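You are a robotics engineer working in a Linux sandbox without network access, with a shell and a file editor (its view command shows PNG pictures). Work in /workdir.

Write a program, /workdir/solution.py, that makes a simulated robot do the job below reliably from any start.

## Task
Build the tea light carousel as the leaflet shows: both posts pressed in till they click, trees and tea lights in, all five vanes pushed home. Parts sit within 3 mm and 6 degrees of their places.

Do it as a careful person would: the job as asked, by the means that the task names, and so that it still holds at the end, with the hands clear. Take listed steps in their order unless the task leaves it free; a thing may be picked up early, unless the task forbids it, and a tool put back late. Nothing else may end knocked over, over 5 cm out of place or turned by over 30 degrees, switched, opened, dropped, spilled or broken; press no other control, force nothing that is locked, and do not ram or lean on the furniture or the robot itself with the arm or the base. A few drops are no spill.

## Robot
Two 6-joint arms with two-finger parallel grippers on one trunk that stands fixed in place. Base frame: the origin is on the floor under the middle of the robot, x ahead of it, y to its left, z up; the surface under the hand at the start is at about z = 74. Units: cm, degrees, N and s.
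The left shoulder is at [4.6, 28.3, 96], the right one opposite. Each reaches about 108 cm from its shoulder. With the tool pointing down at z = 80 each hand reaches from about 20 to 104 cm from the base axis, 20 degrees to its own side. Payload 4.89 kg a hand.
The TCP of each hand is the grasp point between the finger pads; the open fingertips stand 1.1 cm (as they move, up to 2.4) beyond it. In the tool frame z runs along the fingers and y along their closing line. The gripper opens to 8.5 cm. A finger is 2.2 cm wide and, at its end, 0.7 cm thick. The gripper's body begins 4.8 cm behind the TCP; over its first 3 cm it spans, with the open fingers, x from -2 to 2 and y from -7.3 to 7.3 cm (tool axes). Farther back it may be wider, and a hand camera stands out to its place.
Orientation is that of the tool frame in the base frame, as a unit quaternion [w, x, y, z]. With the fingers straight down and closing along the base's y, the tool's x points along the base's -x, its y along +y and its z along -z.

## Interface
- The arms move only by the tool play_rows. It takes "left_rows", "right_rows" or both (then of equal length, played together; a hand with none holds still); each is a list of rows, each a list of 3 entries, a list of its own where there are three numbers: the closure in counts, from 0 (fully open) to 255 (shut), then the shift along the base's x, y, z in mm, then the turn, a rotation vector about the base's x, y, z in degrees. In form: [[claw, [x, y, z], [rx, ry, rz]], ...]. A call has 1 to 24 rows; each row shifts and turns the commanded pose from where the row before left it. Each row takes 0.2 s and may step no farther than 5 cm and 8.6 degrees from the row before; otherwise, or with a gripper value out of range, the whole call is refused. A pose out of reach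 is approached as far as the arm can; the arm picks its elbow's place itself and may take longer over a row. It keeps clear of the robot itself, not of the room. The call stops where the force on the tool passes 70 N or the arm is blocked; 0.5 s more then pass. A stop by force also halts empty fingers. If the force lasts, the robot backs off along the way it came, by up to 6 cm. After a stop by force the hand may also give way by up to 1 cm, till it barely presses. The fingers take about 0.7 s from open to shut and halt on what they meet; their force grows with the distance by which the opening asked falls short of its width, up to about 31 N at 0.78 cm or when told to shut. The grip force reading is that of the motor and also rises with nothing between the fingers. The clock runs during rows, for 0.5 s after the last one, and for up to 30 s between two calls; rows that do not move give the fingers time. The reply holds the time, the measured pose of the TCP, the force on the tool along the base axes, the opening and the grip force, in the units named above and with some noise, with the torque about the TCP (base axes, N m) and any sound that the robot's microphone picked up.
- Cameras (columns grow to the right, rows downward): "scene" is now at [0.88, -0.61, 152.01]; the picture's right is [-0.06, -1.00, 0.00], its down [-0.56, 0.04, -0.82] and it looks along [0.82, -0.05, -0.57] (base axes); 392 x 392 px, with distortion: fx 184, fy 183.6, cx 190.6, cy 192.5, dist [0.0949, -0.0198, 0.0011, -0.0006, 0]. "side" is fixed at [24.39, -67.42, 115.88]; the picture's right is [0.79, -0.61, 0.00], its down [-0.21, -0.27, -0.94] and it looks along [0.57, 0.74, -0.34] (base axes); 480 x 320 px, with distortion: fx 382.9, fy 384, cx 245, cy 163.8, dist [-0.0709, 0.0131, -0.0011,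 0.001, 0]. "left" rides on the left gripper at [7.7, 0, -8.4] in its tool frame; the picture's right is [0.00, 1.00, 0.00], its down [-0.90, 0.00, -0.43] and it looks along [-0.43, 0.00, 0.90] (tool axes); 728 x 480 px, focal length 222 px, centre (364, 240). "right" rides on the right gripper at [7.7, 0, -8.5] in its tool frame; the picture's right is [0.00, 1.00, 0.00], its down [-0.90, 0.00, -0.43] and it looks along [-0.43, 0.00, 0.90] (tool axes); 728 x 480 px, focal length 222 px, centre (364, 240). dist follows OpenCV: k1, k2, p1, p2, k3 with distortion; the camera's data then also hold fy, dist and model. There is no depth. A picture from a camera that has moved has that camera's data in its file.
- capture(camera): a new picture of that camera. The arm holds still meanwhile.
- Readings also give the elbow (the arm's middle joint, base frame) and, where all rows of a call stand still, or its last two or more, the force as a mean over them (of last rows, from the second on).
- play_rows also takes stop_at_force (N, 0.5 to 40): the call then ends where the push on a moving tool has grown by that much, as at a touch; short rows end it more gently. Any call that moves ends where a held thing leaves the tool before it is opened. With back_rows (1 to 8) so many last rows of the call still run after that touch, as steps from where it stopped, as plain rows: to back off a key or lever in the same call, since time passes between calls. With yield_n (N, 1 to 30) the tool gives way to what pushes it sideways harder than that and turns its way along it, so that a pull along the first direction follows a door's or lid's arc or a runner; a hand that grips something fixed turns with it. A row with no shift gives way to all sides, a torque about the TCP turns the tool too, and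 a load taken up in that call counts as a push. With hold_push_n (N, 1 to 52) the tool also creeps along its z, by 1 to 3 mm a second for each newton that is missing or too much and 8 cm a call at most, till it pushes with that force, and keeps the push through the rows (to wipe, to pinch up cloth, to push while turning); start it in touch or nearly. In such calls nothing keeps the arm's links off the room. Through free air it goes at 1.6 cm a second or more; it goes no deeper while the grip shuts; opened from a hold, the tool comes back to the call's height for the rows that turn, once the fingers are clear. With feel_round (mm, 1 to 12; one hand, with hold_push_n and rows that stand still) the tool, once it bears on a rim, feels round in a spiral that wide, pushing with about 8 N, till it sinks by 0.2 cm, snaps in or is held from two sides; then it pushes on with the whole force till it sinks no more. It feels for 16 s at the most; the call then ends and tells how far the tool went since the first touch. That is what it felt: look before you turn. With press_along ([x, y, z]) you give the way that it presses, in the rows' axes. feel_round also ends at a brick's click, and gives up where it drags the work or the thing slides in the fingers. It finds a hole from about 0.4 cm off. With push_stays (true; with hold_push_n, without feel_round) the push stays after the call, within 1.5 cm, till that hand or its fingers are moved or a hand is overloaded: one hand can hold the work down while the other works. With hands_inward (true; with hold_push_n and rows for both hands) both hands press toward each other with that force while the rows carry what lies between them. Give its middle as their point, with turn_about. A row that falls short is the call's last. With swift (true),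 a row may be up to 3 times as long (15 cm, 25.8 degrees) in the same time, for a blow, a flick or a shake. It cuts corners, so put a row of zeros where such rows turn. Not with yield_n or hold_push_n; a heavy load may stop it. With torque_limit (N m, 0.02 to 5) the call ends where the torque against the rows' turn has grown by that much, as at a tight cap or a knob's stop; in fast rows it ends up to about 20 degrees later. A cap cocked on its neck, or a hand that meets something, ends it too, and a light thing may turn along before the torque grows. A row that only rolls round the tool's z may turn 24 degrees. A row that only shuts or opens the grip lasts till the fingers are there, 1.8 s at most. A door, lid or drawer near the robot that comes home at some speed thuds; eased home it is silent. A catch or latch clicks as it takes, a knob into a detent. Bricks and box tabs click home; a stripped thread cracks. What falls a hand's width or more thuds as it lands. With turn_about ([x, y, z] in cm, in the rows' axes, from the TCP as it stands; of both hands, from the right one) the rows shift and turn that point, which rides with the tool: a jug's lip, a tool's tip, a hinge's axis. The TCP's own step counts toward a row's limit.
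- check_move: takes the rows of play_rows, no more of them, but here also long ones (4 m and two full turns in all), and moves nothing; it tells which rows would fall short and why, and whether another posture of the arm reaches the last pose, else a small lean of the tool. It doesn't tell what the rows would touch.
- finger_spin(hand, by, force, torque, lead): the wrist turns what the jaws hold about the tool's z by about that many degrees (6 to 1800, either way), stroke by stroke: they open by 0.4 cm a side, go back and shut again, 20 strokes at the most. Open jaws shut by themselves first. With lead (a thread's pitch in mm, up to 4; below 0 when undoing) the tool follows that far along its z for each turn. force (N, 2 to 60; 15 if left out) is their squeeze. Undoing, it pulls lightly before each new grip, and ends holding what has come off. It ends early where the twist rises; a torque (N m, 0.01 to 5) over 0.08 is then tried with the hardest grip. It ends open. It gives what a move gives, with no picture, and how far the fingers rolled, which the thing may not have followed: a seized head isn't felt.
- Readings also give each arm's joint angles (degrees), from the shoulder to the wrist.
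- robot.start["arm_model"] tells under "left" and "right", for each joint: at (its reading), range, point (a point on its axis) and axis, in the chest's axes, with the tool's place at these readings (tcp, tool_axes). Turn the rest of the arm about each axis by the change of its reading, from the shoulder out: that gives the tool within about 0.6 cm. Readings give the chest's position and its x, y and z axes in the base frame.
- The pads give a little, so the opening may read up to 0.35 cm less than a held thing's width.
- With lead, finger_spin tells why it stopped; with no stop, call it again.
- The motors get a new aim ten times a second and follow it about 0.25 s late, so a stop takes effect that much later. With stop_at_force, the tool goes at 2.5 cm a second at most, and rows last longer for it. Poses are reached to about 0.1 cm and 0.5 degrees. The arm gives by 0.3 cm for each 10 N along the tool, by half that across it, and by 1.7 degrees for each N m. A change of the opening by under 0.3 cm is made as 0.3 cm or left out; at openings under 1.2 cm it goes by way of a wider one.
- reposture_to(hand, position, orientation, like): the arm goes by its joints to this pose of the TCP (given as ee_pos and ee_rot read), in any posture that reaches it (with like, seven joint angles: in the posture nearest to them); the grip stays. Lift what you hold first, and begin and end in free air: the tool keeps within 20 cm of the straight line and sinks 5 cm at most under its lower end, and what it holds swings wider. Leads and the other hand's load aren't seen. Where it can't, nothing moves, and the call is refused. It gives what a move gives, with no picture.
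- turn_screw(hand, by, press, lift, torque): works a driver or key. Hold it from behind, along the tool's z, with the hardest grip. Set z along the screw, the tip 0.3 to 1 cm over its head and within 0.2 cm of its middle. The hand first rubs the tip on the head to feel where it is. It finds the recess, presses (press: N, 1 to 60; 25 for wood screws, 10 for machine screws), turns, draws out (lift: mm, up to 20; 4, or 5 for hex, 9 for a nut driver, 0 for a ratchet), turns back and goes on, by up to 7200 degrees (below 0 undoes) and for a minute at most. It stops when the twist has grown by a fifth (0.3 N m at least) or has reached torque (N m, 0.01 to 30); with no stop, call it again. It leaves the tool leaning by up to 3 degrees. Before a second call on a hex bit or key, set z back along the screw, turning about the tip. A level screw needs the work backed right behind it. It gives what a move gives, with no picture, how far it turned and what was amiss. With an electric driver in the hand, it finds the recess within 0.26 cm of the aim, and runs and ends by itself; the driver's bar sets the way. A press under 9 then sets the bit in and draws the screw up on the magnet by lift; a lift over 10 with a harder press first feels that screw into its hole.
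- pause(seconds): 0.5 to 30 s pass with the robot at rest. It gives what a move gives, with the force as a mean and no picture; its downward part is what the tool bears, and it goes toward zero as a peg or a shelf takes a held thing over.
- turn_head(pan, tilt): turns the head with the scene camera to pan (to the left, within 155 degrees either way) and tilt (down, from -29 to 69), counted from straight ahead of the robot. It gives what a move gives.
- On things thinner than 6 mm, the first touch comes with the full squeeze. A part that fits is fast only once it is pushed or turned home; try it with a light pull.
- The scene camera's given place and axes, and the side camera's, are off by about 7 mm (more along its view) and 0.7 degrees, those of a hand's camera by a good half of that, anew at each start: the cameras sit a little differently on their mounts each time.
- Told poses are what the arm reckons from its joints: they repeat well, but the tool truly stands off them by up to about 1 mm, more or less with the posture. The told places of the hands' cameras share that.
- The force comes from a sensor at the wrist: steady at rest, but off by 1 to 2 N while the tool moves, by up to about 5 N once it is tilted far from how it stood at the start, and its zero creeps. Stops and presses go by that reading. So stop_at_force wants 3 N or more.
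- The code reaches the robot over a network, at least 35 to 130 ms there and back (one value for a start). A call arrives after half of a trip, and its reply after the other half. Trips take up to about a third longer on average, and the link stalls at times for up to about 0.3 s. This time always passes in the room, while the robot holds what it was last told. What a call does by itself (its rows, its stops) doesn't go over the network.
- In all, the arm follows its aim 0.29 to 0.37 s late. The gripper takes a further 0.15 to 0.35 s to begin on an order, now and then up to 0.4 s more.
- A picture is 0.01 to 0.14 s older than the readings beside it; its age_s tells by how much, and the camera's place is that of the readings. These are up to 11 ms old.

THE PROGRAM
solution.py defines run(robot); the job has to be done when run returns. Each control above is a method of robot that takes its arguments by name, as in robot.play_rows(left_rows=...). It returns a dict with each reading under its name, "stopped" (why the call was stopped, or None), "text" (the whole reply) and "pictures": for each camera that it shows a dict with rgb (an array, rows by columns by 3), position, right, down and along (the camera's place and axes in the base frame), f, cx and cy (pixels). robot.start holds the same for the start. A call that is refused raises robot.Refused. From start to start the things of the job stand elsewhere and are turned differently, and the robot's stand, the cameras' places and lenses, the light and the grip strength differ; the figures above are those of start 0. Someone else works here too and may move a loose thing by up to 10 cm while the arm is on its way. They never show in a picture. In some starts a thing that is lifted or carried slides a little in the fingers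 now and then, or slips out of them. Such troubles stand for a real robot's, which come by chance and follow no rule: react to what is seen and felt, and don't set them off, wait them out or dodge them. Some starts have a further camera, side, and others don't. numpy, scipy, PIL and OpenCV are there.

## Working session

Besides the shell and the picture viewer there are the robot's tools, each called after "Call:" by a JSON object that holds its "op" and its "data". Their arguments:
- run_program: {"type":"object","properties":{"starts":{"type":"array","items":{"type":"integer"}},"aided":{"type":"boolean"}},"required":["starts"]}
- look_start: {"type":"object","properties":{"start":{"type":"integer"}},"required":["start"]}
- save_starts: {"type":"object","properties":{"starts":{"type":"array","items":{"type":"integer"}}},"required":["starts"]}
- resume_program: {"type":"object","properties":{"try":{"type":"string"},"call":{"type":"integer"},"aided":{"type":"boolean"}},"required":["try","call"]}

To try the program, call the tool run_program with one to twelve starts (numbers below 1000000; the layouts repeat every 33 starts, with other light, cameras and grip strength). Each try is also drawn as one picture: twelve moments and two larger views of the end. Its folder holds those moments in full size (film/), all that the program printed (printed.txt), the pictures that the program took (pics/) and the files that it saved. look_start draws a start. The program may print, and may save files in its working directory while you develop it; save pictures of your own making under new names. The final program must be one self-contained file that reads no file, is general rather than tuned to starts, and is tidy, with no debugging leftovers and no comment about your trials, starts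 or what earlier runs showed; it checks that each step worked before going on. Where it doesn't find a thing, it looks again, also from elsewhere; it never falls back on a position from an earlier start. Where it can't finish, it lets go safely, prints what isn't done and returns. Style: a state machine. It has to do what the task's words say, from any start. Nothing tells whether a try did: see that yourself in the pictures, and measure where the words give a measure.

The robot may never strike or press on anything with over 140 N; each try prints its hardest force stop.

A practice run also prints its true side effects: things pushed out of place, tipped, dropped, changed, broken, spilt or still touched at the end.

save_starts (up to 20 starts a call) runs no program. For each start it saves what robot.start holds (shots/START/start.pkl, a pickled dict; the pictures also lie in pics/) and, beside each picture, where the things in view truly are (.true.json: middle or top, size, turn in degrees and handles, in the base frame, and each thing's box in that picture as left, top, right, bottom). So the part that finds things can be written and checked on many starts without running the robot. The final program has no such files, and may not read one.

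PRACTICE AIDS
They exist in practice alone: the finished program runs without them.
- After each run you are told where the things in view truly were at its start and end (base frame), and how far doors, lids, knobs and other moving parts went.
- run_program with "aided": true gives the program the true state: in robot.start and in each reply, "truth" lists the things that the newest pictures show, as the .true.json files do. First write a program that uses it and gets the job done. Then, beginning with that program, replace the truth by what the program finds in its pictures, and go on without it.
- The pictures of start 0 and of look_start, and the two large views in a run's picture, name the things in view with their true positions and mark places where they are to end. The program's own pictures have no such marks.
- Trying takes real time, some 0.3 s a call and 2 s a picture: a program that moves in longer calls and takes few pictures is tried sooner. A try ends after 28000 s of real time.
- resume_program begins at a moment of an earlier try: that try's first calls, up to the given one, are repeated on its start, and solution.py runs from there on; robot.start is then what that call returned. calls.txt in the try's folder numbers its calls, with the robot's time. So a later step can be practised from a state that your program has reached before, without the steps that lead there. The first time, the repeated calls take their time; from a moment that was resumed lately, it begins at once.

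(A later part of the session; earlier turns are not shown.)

View /workdir/v/o.png

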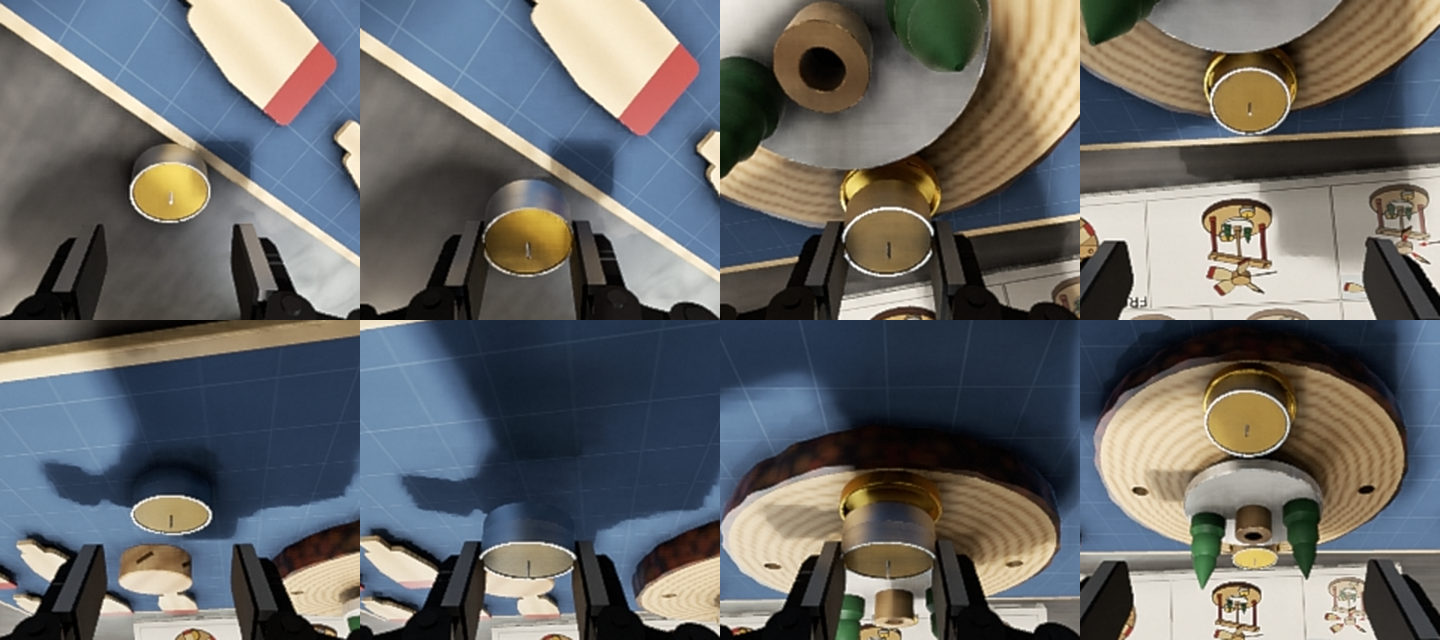

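```bash
cd /workdir/src && wc -l *.py && cat a_head.py b_shapes.py
```

```text
   164 a_head.py
   304 b_shapes.py
   269 c_view.py
   148 d_find.py
    77 dev.py
    20 e1.py
    27 e2.py
    16 e3.py
    15 e4.py
    16 e5.py
    26 e6.py
     9 e7.py
    16 e8.py
    25 e9.py
   125 e_room.py
   243 f_arm.py
   247 g_plan.py
    24 geo.py
   572 h_job.py
    18 mont.py
    24 rep.py
     6 show.py
     2 sub.py
    20 t1.py
    29 t_cal.py
    27 t_cal2.py
     9 t_cal3.py
    42 t_col.py
    15 t_find.py
    42 t_geo.py
    17 t_hub2.py
    30 t_ik.py
    12 t_ik2.py
    18 t_lay.py
    63 t_plan.py
    13 t_push.py
     7 t_reach.py
    21 t_survey.py
    15 t_tilt.py
     7 t_vane.py
    14 t_vane2.py
     7 t_x.py
    19 x2.py
    29 x3.py
    27 x4.py
    33 x5.py
    42 x_lib.py
    50 x_lib2.py
   133 x_lib3.py
    85 z_debug.py
  3219 total
from enum import Enum, auto
from functools import cached_property

import cv2
import numpy as np
from scipy import ndimage
from scipy.optimize import linear_sum_assignment
from scipy.spatial.transform import Rotation

UP = np.array([0.0, 0.0, 1.0])
HANDS = ("left", "right")


# --------------------------------------------------------------------------- geometry

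def unit(v):
    v = np.asarray(v, float)
    return v / np.maximum(np.linalg.norm(v, axis=-1, keepdims=True), 1e-12)


def turn(rotvec_deg):
    """Rotation matrix of a rotation vector in degrees."""
    return cv2.Rodrigues(np.radians(np.asarray(rotvec_deg, float)))[0]


def turn_of(R):
    """Rotation vector, in degrees, of a rotation matrix."""
    return np.degrees(Rotation.from_matrix(R).as_rotvec())


def frame(R=None, p=(0.0, 0.0, 0.0)):
    T = np.eye(4)
    if R is not None:
        T[:3, :3] = R
    T[:3, 3] = p
    return T


def inverse(T):
    return np.linalg.inv(T)


def carry(T, points):
    return np.asarray(points, float) @ T[:3, :3].T + T[:3, 3]


def shifted(T, by):
    T = T.copy()
    T[..., :3, 3] += by
    return T


def apart(A, B):
    """Distance and angle between two poses."""
    return np.linalg.norm(A[:3, 3] - B[:3, 3]), np.linalg.norm(turn_of(A[:3, :3] @ B[:3, :3].T))


def blend(A, B, share):
    R = turn(share * turn_of(B[:3, :3] @ A[:3, :3].T)) @ A[:3, :3]
    return frame(R, A[:3, 3] + share * (B[:3, 3] - A[:3, 3]))


def line(A, B, step, degrees=4.0):
    """Evenly spaced poses after A up to B."""
    distance, angle = apart(A, B)
    count = int(np.ceil(max(distance / step, angle / degrees, 1e-6)))
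    return [blend(A, B, (i + 1) / count) for i in range(count)]


def yawed(deg, p=(0.0, 0.0, 0.0)):
    return frame(turn([0, 0, deg]), p)


def angle_between(a, b):
    return float(np.degrees(np.arccos(np.clip(unit(a) @ unit(b), -1, 1))))


def heading(v):
    return float(np.degrees(np.arctan2(v[1], v[0])))


def wrap(deg, period=360.0):
    return (deg + period / 2) % period - period / 2


def swing(a, b):
    """The shortest rotation that takes direction a to direction b."""
    axis = np.cross(unit(a), unit(b))
    if np.linalg.norm(axis) < 1e-9:
        axis = np.cross(a, [0.3, 0.5, 0.8])
    return turn(unit(axis) * angle_between(a, b))


def tool_turn(yaw, pitch, roll=0.0):
    """Fingers down, leant forward by pitch toward yaw; at roll 0 the camera is underneath."""
    return turn([0, 0, yaw]) @ turn([0, -pitch, 0]) @ np.diag([-1.0, 1.0, -1.0]) @ turn([0, 0, roll])


# --------------------------------------------------------------------------- kinematics

class Kinematics:
    """Closed-form model of one arm in the posture family in which it starts.

    A posture is (swivel, shoulder, forearm, wrist pitch, wrist yaw, roll) in degrees.
    """

    def __init__(self, start, hand):
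        model = start["arm_model"][hand]
        chest = frame(np.array(start["chest axes"]).T, start["chest position"])
        real = [i for i, axis in enumerate(model["axis"]) if np.any(axis)]
        points = carry(chest, np.array(model["point"])[real])
        axes = unit(np.array(model["axis"])[real] @ chest[:3, :3].T)
        tcp = carry(chest, model["tcp"])
        across = unit(axes[1] * [1, 1, 0])
        flat = points - np.outer(points @ across, across)
        wrist = points[4] + axes[4] * ((points[5] - points[4]) @ axes[4])
        self.shoulder = np.array([points[0, 0], points[0, 1], points[1, 2]])
        self.upper = np.linalg.norm(flat[2] - flat[1])
        self.fore = np.linalg.norm(flat[3] - flat[2])
        self.link = np.linalg.norm(wrist - across * (wrist @ across) - flat[3])
        self.offset = (wrist - self.shoulder) @ across
        self.tool = np.linalg.norm(tcp - wrist)

    def solve(self, T):
        """Postures for tool poses T (..., 4, 4), and by how many cm each lies within reach."""
        z, x = T[..., :3, 2], T[..., :3, 0]
        wrist = T[..., :3, 3] - self.tool * z - self.shoulder
        rho = np.maximum(np.hypot(wrist[..., 0], wrist[..., 1]), 15.0)
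        swivel = np.arctan2(wrist[..., 1], wrist[..., 0]) - np.arcsin(self.offset / rho)
        out = np.stack([np.cos(swivel), np.sin(swivel), 0 * swivel], -1)
        across = np.cross(UP, out)
        link = unit(np.cross(z, across))
        end = wrist - self.link * link
        r, h = np.sum(end * out, -1), end[..., 2]
        span = np.hypot(r, h)
        a, b = self.upper, self.fore
        rise = np.arctan2(h, r)
        upper = rise + np.arccos(np.clip((a * a + span ** 2 - b * b) / (2 * a * span), -1, 1))
        fore = rise - np.arccos(np.clip((b * b + span ** 2 - a * a) / (2 * b * span), -1, 1))
        pitch = np.arctan2(link[..., 2], np.sum(link * out, -1))
        lean = np.arcsin(np.clip(np.sum(z * across, -1), -1, 1))
        roll = np.arctan2(np.sum(np.cross(-link, x) * z, -1), np.sum(-link * x, -1))
        q = np.degrees(np.stack([swivel, upper, fore, pitch, lean, roll], -1))
        bend, from_forearm = q[..., 3] - q[..., 2], q[..., 4] * np.sign(self.offset)
        limits = np.minimum.reduce([3 * (174.5 - np.abs(q[..., 5])), 54 + from_forearm, 72 - from_forearm, 155 - bend, bend + 55])
        return q, np.minimum.reduce([a + b - 0.1 - span, span - 32, limits / 4])

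    def place(self, q):
        """Tool poses and the points (elbow, forearm end, wrist elbow, wrist) of postures q (..., 6)."""
        swivel, upper, fore, pitch, lean, roll = np.moveaxis(np.radians(q), -1, 0)[..., None]
        out = np.concatenate([np.cos(swivel), np.sin(swivel), 0 * swivel], -1)
        across = np.cross(UP, out)
        elbow = self.shoulder + self.upper * (np.cos(upper) * out + np.sin(upper) * UP)
        end = elbow + self.fore * (np.cos(fore) * out + np.sin(fore) * UP)
        link = np.cos(pitch) * out + np.sin(pitch) * UP
        corner = end + self.offset * across
        wrist = corner + self.link * link
        z = np.cos(lean) * np.cross(across, link) + np.sin(lean) * across
        x = -np.cos(roll) * link - np.sin(roll) * np.cross(z, link)
        T = np.zeros(np.shape(q)[:-1] + (4, 4))
        T[..., :3, :] = np.stack([x, np.cross(z, x), z, wrist + self.tool * z], -1)
        T[..., 3, 3] = 1
        return T, np.stack([elbow, end, corner, wrist], -2)


# --------------------------------------------------------------------------- shapes

OUTLINE, CREASE, HOLE, PAINT = range(4)
WOOD, WHITE, RED, GREEN, YELLOW, BROWN, BLUE, DULL, UNSEEN = range(9)


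class Shape:
    """A rigid thing: edges that a camera can find, solids that hide them, and blocks to keep clear of.

    Each edge sample holds its point, tangent, the normals of its two faces, the way out of the
    material, and its kind.
    """

    def __init__(self, spacing=0.18):
        self.spacing = spacing
        self.edges = np.zeros((0, 16))
        self.cones = []
        self.lathes = []
        self.prisms = []
        self.blocks = np.zeros((0, 7))
        self.reach = 0.0

    def add(self, points, tangents, normal_a, normal_b, outward, kind):
        columns = np.broadcast_arrays(points, unit(tangents), normal_a, normal_b, unit(outward))
        self.edges = np.vstack([self.edges, np.hstack(columns + (np.full((len(points), 1), kind),))])
        self.reach = max(self.reach, 2 * np.linalg.norm(points, axis=1).max())

    def ring(self, centre, radius, normal_a, normal_b, kind):
        """A level circle; the normals are given as (radial, up)."""
        phi = np.linspace(0, 2 * np.pi, max(24, int(2 * np.pi * radius / self.spacing)), endpoint=False)
        out = np.stack([np.cos(phi), np.sin(phi), 0 * phi], 1)
        a, b = (n[0] * out + n[1] * UP for n in (normal_a, normal_b))
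        self.add(np.asarray(centre) + radius * out, np.cross(UP, out), a, b, -out if kind == HOLE else a + b, kind)
        return self

    def hole(self, centre, radius, facing=1):
        return self.ring(centre, radius, (0, facing), (0, facing), HOLE)

    def line(self, a, b, normal_a, normal_b, outward, kind):
        a, b = np.asarray(a, float), np.asarray(b, float)
        count = max(1, int(round(np.linalg.norm(b - a) / self.spacing)))
        self.add(a + np.outer((np.arange(count) + 0.5) / count, b - a), b - a, normal_a, normal_b, outward, kind)
        return self

    def lathe(self, profile, at=(0.0, 0.0), creases=(), plain=()):
        """A turned solid with the given (radius, height) profile, listed from the bottom up."""
        profile = np.array([(0, profile[0][1])] + list(profile) + [(0, profile[-1][1])], float)
        steps = np.diff(profile, axis=0)
        normals = unit(np.stack([steps[:, 1], -steps[:, 0]], 1))
        for i, (radius, z) in enumerate(profile[1:-1]):
            convex = steps[i, 0] * steps[i + 1, 1] - steps[i, 1] * steps[i + 1, 0] > 0
            if radius > 0.1 and i not in plain and (convex or i in creases):
                self.ring((*at, z), radius, normals[i], normals[i + 1], CREASE if i in creases else OUTLINE)
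        for a, b, normal in zip(profile[:-1], profile[1:], normals):
            if b[1] - a[1] > 0.15:
                count = max(1, int(round(np.linalg.norm(b - a) / self.spacing)))
                for s in (np.arange(count) + 0.5) / count:
                    self.cones.append((*at, *(a + s * (b - a)), *normal))
        self.lathes.append((np.array(at), profile[1:-1, 1] + 1e-6 * np.arange(len(profile) - 2), profile[1:-1, 0]))
        self.reach = max(self.reach, 2 * (np.linalg.norm(profile, axis=1).max() + np.linalg.norm(at)))
        return self

    def prism(self, corners, bottom, top, top_kind=OUTLINE):
        """An upright solid over a polygon that is listed counter-clockwise."""
        corners = np.array(corners, float)
        for a, b in zip(corners, np.roll(corners, -1, 0)):
            side = unit([b[1] - a[1], a[0] - b[0], 0])
            self.line((*a, top), (*b, top), side, UP, side + UP, top_kind)
            self.line((*a, bottom), (*b, bottom), side, -UP, side - UP, OUTLINE)
        self.prisms.append((corners, bottom, top))
        return self

    def block(self, bottom, top, radius=0.0, half=(0.0, 0.0), at=(0.0, 0.0)):
        """An upright box with rounded corners; with no half sizes, a cylinder."""
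        self.blocks = np.vstack([self.blocks, [*at, (bottom + top) / 2, *half, (top - bottom) / 2, radius]])
        return self

    def distance(self, points):
        """Signed distance of points from the blocks."""
        gap = np.abs(points[..., None, :] - self.blocks[:, :3]) - self.blocks[:, 3:6]
        side = np.hypot(np.maximum(gap[..., 0], 0), np.maximum(gap[..., 1], 0)) - self.blocks[:, 6]
        side += np.minimum(np.maximum(gap[..., 0], gap[..., 1]), 0)
        outside = np.hypot(np.maximum(side, 0), np.maximum(gap[..., 2], 0))
        return (outside + np.minimum(np.maximum(side, gap[..., 2]), 0)).min(-1)

    @cached_property
    def balls(self):
        """Balls (x, y, z, radius) that together stand for the blocks."""
        balls = []
        for x, y, z, hx, hy, hz, radius in self.blocks:
            r = min(max(radius, min(hx, hy)), hz, 1.0)
            spans = [np.linspace(-h, h, 1 + int(np.ceil(2 * h / 0.9))) for h in np.maximum([hx + radius - r, hy + radius - r, hz - r], 0)]
            if radius > r:
                phi = np.linspace(0, 2 * np.pi, int(6 * radius) + 4, endpoint=False)
                spots = [(k * (radius - r) * np.cos(a), k * (radius - r) * np.sin(a)) for a in phi for k in (1, 0.5)[:1 + (radius > 2.2)]]
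            else:
                spots = [(a, b) for a in spans[0] for b in spans[1]]
            balls += [(x + a, y + b, z + c, r) for a, b in spots for c in spans[2]]
        return np.array(balls)

    def contains(self, points, skin=0.03):
        x, y, z = np.moveaxis(points, -1, 0)
        inside = np.zeros(x.shape, bool)
        for at, heights, radii in self.lathes:
            level = (z > heights[0] + skin) & (z < heights[-1] - skin)
            inside[level] |= np.hypot(x[level] - at[0], y[level] - at[1]) < np.interp(z[level], heights, radii) - skin
        for corners, bottom, top in self.prisms:
            level = (z > bottom + skin) & (z < top - skin)
            u, v = x[level], y[level]
            odd = np.zeros(u.shape, bool)
            for a, b in zip(corners, np.roll(corners, -1, 0)):
                if a[1] != b[1]:
                    odd ^= ((a[1] > v) != (b[1] > v)) & (u < a[0] + (v - a[1]) * (b[0] - a[0]) / (b[1] - a[1]))
            inside[level] |= odd
        return inside

    def seen_from(self, eye):
        """Points, tangents, outward directions and kinds of the edges in sight of eye."""
        e = self.edges
        sight = unit(eye - e[:, :3])
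        a, b, kind = np.sum(e[:, 6:9] * sight, 1), np.sum(e[:, 9:12] * sight, 1), e[:, 15]
        contour = (a > 0) != (b > 0)
        keep = np.where(kind >= HOLE, a > np.where(kind == HOLE, 0.42, 0.25), contour | ((kind == CREASE) & (np.minimum(a, b) > 0)))
        found = [np.column_stack([e[:, :6], e[:, 12:15], np.where(contour & (kind == CREASE), OUTLINE, kind)])[keep]]
        if self.cones:
            x, y, radius, z, n_out, n_up = np.array(self.cones).T
            cosine = (radius - n_up * (eye[2] - z) / n_out) / np.maximum(np.hypot(eye[0] - x, eye[1] - y), 1e-6)
            for sign in (-1, 1):
                phi = np.arctan2(eye[1] - y, eye[0] - x) + sign * np.arccos(np.clip(cosine, -1, 1))
                c, s = np.cos(phi), np.sin(phi)
                found.append(np.column_stack([x + radius * c, y + radius * s, z, -n_up * c, -n_up * s, n_out,
                                              n_out * c, n_out * s, n_up, 0 * z + OUTLINE])[np.abs(cosine) < 0.95])
        found = np.vstack(found)
        steps = 0.12 * 1.12 ** np.arange(44)
        rays = found[:, None, :3] + steps[steps < self.reach, None] * unit(eye - found[:, :3])[:, None]
        found = found[~self.contains(rays).any(1)]
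        return found[:, :3], found[:, 3:6], found[:, 6:9], found[:, 9].astype(int)


# Sizes of the kit, in cm. A part's origin lies on its axis, at its lowest point unless noted.
MAT_HALF = np.array([16.0, 36.0])
BOARD_RIM = 1.0            # bare wood round the mat
MAT_RISE = 0.87            # the board's mat above the table
RACK_RISE = 1.35           # the brown racks above the mat
BASE_RISE = 2.0            # the base's top above the mat
POST_SPAN, CUP_SPAN, TREE_SPAN = 7.2, 6.9, 2.9
BEARING_TOP, CUP_RIM = 1.0, 0.4
PIN, DISC, BOSS = 0.9, 0.77, 2.27
TREE_PEG, POST_PEG, POST_SHOULDER, POST_LENGTH = 0.7, 1.2, 12.2, 13.4
BRIDGE_THICKNESS = 1.0
SPINDLE_LENGTH, SPINDLE_FOOT = 15.0, 1.81
HUB_RADIUS, HUB_HEIGHT, HUB_BORE = 2.6, 2.0, 1.3
SLOT_HEIGHT, SLOT_SLANT, SLOT_DEPTH = 1.0, 30.0, 1.33
VANE_LENGTH, TAB = 8.2, 1.45
VANE_SAG = frame(turn([0, 2.2, -3.0]), (0, 0.04, 0.03))    # how a vane hangs in the play of its slot


def base_shape():
    """Origin in the middle of the top face; x runs through the cups and y through the post holes."""
    shape = Shape(0.08).lathe([(0.89, 0), (0.89, BEARING_TOP)], creases=(1,)).hole((0, 0, BEARING_TOP), 0.3)
    shape.block(-BASE_RISE, 0, 9.3).block(0, BEARING_TOP, 0.9)
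    for sign in (-1, 1):
        shape.spacing = 0.08
        shape.hole((0, sign * POST_SPAN, 0), 0.485)
        shape.spacing = 0.4
        shape.lathe([(2.09, 0), (2.09, CUP_RIM)], at=(sign * CUP_SPAN, 0)).block(0, CUP_RIM, 2.1, at=(sign * CUP_SPAN, 0))
    return shape


def turntable_shape():
    """Origin in the middle of the disc's underside; x runs through the trees' holes."""
    shape = Shape(0.2).lathe([(0.25, -PIN), (0.25, 0), (4.19, 0), (4.19, DISC - 0.06), (4.13, DISC)], plain=(0,))
    shape.spacing = 0.1
    shape.lathe([(1.075, DISC), (1.075, BOSS)], creases=(0, 1)).hole((0, 0, BOSS), 0.5)
    shape.hole((TREE_SPAN, 0, DISC), 0.385).hole((-TREE_SPAN, 0, DISC), 0.385)
    return shape.block(-PIN, 0, 0.25).block(0, DISC, 4.2).block(DISC, BOSS, 1.08)


def tree_shape():
    shape = Shape(0.1).lathe([(0.35, 0), (0.35, TREE_PEG), (1.08, TREE_PEG), (1.08, 1.63), (0.82, 1.92), (0.95, 2.07),
                              (0.78, 3.0), (0.62, 3.25), (0.67, 3.4), (0.56, 3.95), (0.03, 5.19)])
    return shape.block(0, TREE_PEG, 0.35).block(TREE_PEG, 2.4, 1.08).block(2.4, 4.0, 0.85).block(4.0, 5.2, 0.5)


def light_shape():
    """The cup mirrors its surroundings, so only its rim and the wax are looked for."""
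    shape = Shape(0.12).ring((0, 0, 1.5), 1.9, (0, 1), (0, 1), PAINT)
    return shape.block(0, 1.55, 1.9).block(1.55, 2.2, 0.1)


def post_shape():
    shape = Shape(0.15).lathe([(0.35, 0), (0.45, 0.12), (0.45, POST_PEG), (0.87, POST_PEG), (0.87, 2.05), (0.6, 2.5),
                               (0.69, 2.8), (0.69, 11.2), (0.6, 11.4), (0.78, 11.9), (0.78, POST_SHOULDER),
                               (0.47, POST_SHOULDER), (0.47, 13.1), (0.3, POST_LENGTH)])
    return shape.block(0, POST_LENGTH, 0.47).block(POST_PEG, 2.4, 0.88).block(2.4, POST_SHOULDER, 0.76)


def bridge_shape():
    """x runs along the bar."""
    shape = Shape(0.2).prism([(-8.7, -1.3), (8.7, -1.3), (8.7, 1.3), (-8.7, 1.3)], 0, BRIDGE_THICKNESS)
    shape.spacing = 0.08
    for x, radius in ((-POST_SPAN, 0.5), (0, 0.58), (POST_SPAN, 0.5)):
        shape.hole((x, 0, BRIDGE_THICKNESS), radius)
    return shape.block(0, BRIDGE_THICKNESS, half=(8.7, 1.3))


def spindle_shape():
    top = SPINDLE_LENGTH
    return Shape(0.15).lathe([(0.38, 0), (0.48, 0.12), (0.48, top - 0.12), (0.38, top)]).block(0, top, 0.5)


END_FOR_END = frame(turn([180, 0, 0]), SPINDLE_LENGTH * UP)


def slot_frame(index):
    """A slot's mouth in the hub's frame: x points outward and z is the normal of the vane that it takes."""
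    return yawed(72 * index) @ frame(turn([SLOT_SLANT, 0, 0]), (HUB_RADIUS, 0, SLOT_HEIGHT))


def hub_shape():
    r, h = HUB_RADIUS, HUB_HEIGHT
    shape = Shape(0.16).lathe([(r - 0.09, 0), (r, 0.09), (r, h - 0.09), (r - 0.09, h)]).block(0, h, r)
    corners = np.array([(-0.62, -0.16), (0.62, -0.16), (0.62, 0.16), (-0.62, 0.16)])
    for index in range(5):
        slot = slot_frame(index)
        for a, b in zip(corners, np.roll(corners, -1, 0)):
            count = int(np.linalg.norm(b - a) / 0.07)
            flat = a + np.outer((np.arange(count) + 0.5) / count, b - a)
            points = carry(slot, np.column_stack([0 * flat[:, 0], flat]))
            points -= np.outer(r - np.sqrt(2 * r * r - np.sum(points[:, :2] ** 2, 1)), slot[:3, 0])
            normal = unit(points * [1, 1, 0])
            inward = slot[:3, :3] @ [0, a[1] - b[1], b[0] - a[0]]
            shape.add(points, np.gradient(points, axis=0), normal, normal, inward, HOLE)
    return shape


def vane_shape():
    """Origin in the middle of the tab's end; x runs along the blade."""
    half = [(0, 0.47), (0.2, 0.6), (TAB, 0.6), (TAB, 0.93), (TAB + 0.25, 1.18), (4.47, 1.8), (7.95, 1.79), (VANE_LENGTH, 1.59)]
    shape = Shape(0.12).prism([(x, -y) for x, y in half] + half[::-1], -0.15, 0.15)
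    shape.line((6.6, -1.5, 0.15), (6.6, 1.5, 0.15), UP, UP, (1, 0, 0), PAINT)
    shape.block(-0.15, 0.15, half=(0.75, 0.6), at=(0.75, 0)).block(-0.15, 0.15, half=(0.75, 1.4), at=(2.2, 0))
    return shape.block(-0.15, 0.15, half=(2.62, 1.8), at=(5.58, 0))


SHAPES = {"board": Shape().block(-MAT_RISE, 0, half=MAT_HALF + BOARD_RIM),
          "base": base_shape(), "turntable": turntable_shape(), "tree": tree_shape(), "light": light_shape(),
          "post": post_shape(), "bridge": bridge_shape(), "spindle": spindle_shape(), "hub": hub_shape(),
          "vane": vane_shape()}


# --------------------------------------------------------------------------- the gripper

PAD_HALF = 1.1


def fingertip(width):
    """How far the fingertips stand beyond the TCP."""
    return np.sqrt(5.75 ** 2 - (width / 2 - 0.57) ** 2) - 3.32


def gripper_bars(width):
    """One half of the gripper as bars: two (y, z) ends, half the width along x and half the thickness."""
    y, tip = width / 2, fingertip(width)
    knuckle = (5.4 + 0.1 * width, -6.1 - 0.3 * width)
    return [((y + 0.37, tip), (y + 0.37, tip - 3.8), PAD_HALF, 0.37),
            ((y + 0.55, tip - 1.0), (y + 1.15, tip - 4.6), 1.0, 0.45),
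            ((y + 0.3, tip - 4.5), (y + 3.1, tip - 5.2), 1.0, 0.65),
            ((y + 0.9, tip - 3.9), (1.32, -7.75), 1.9, 0.65),
            ((y + 2.4, tip - 4.5), knuckle, 1.4, 0.75),
            ((1.3, -5.1), (1.3, -9.0), 1.8, 1.3)]


def gripper_balls(width):
    """Balls (x, y, z, radius) in the tool frame that stand for the hand with its camera; the pads' corners come first."""
    balls = [(x, side * (width / 2 + y), fingertip(width), 0) for x in (-PAD_HALF, PAD_HALF) for y in (0, 0.72) for side in (-1, 1)]
    for a, b, half, thick in gripper_bars(width):
        a, b = np.array(a), np.array(b)
        a = a + unit(b - a) * min(thick, 0.6)
        for s in np.linspace(0, 1, 1 + int(np.linalg.norm(b - a) / (1.9 * thick))):
            y, z = a + s * (b - a)
            for x in np.linspace(-1, 1, 2 + (half > 2.2 * thick)) * (half - 0.8 * thick):
                balls += [(x, y, z, thick), (x, -y, z, thick)]
    balls += [(0, 0, z, 4.0) for z in (-11.0, -13.5, -16.0, -18.5)] + [(0, 0, -21.0, 4.3), (0, 0, -24.5, 5.2)]
    balls += [(0, y, -8.6, 2.0) for y in (-3.8, 3.8)] + [(5.4, 0, -11.0, 1.4), (-4.0, 0, -11.5, 1.2)]
    balls += [(8.25 + 0.9 * x, y, -9.55 + 0.43 * x, 1.55) for x in (-1.0, 1.0) for y in (-1.0, 1.0)]
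    return np.array(balls)


def behind_gripper(eye, points, width, margin=0.12):
    """Which points the gripper hides from eye, all in the tool frame."""
    hidden = np.zeros(len(points), bool)
    for a, b, half, thick in gripper_bars(width):
        for side in (-1, 1):
            a3, b3 = np.array([0, side * a[0], a[1]]), np.array([0, side * b[0], b[1]])
            along = unit(b3 - a3)
            axes = np.array([[1, 0, 0], np.cross(along, [1, 0, 0]), along])
            size = np.array([half, thick, np.linalg.norm(b3 - a3) / 2]) + margin
            start, way = axes @ (eye - (a3 + b3) / 2), (points - eye) @ axes.T + 1e-9
            enter, leave = (-np.sign(way) * size - start) / way, (np.sign(way) * size - start) / way
            hidden |= enter.max(1) < np.minimum(leave.min(1), 1)
    return hidden
```

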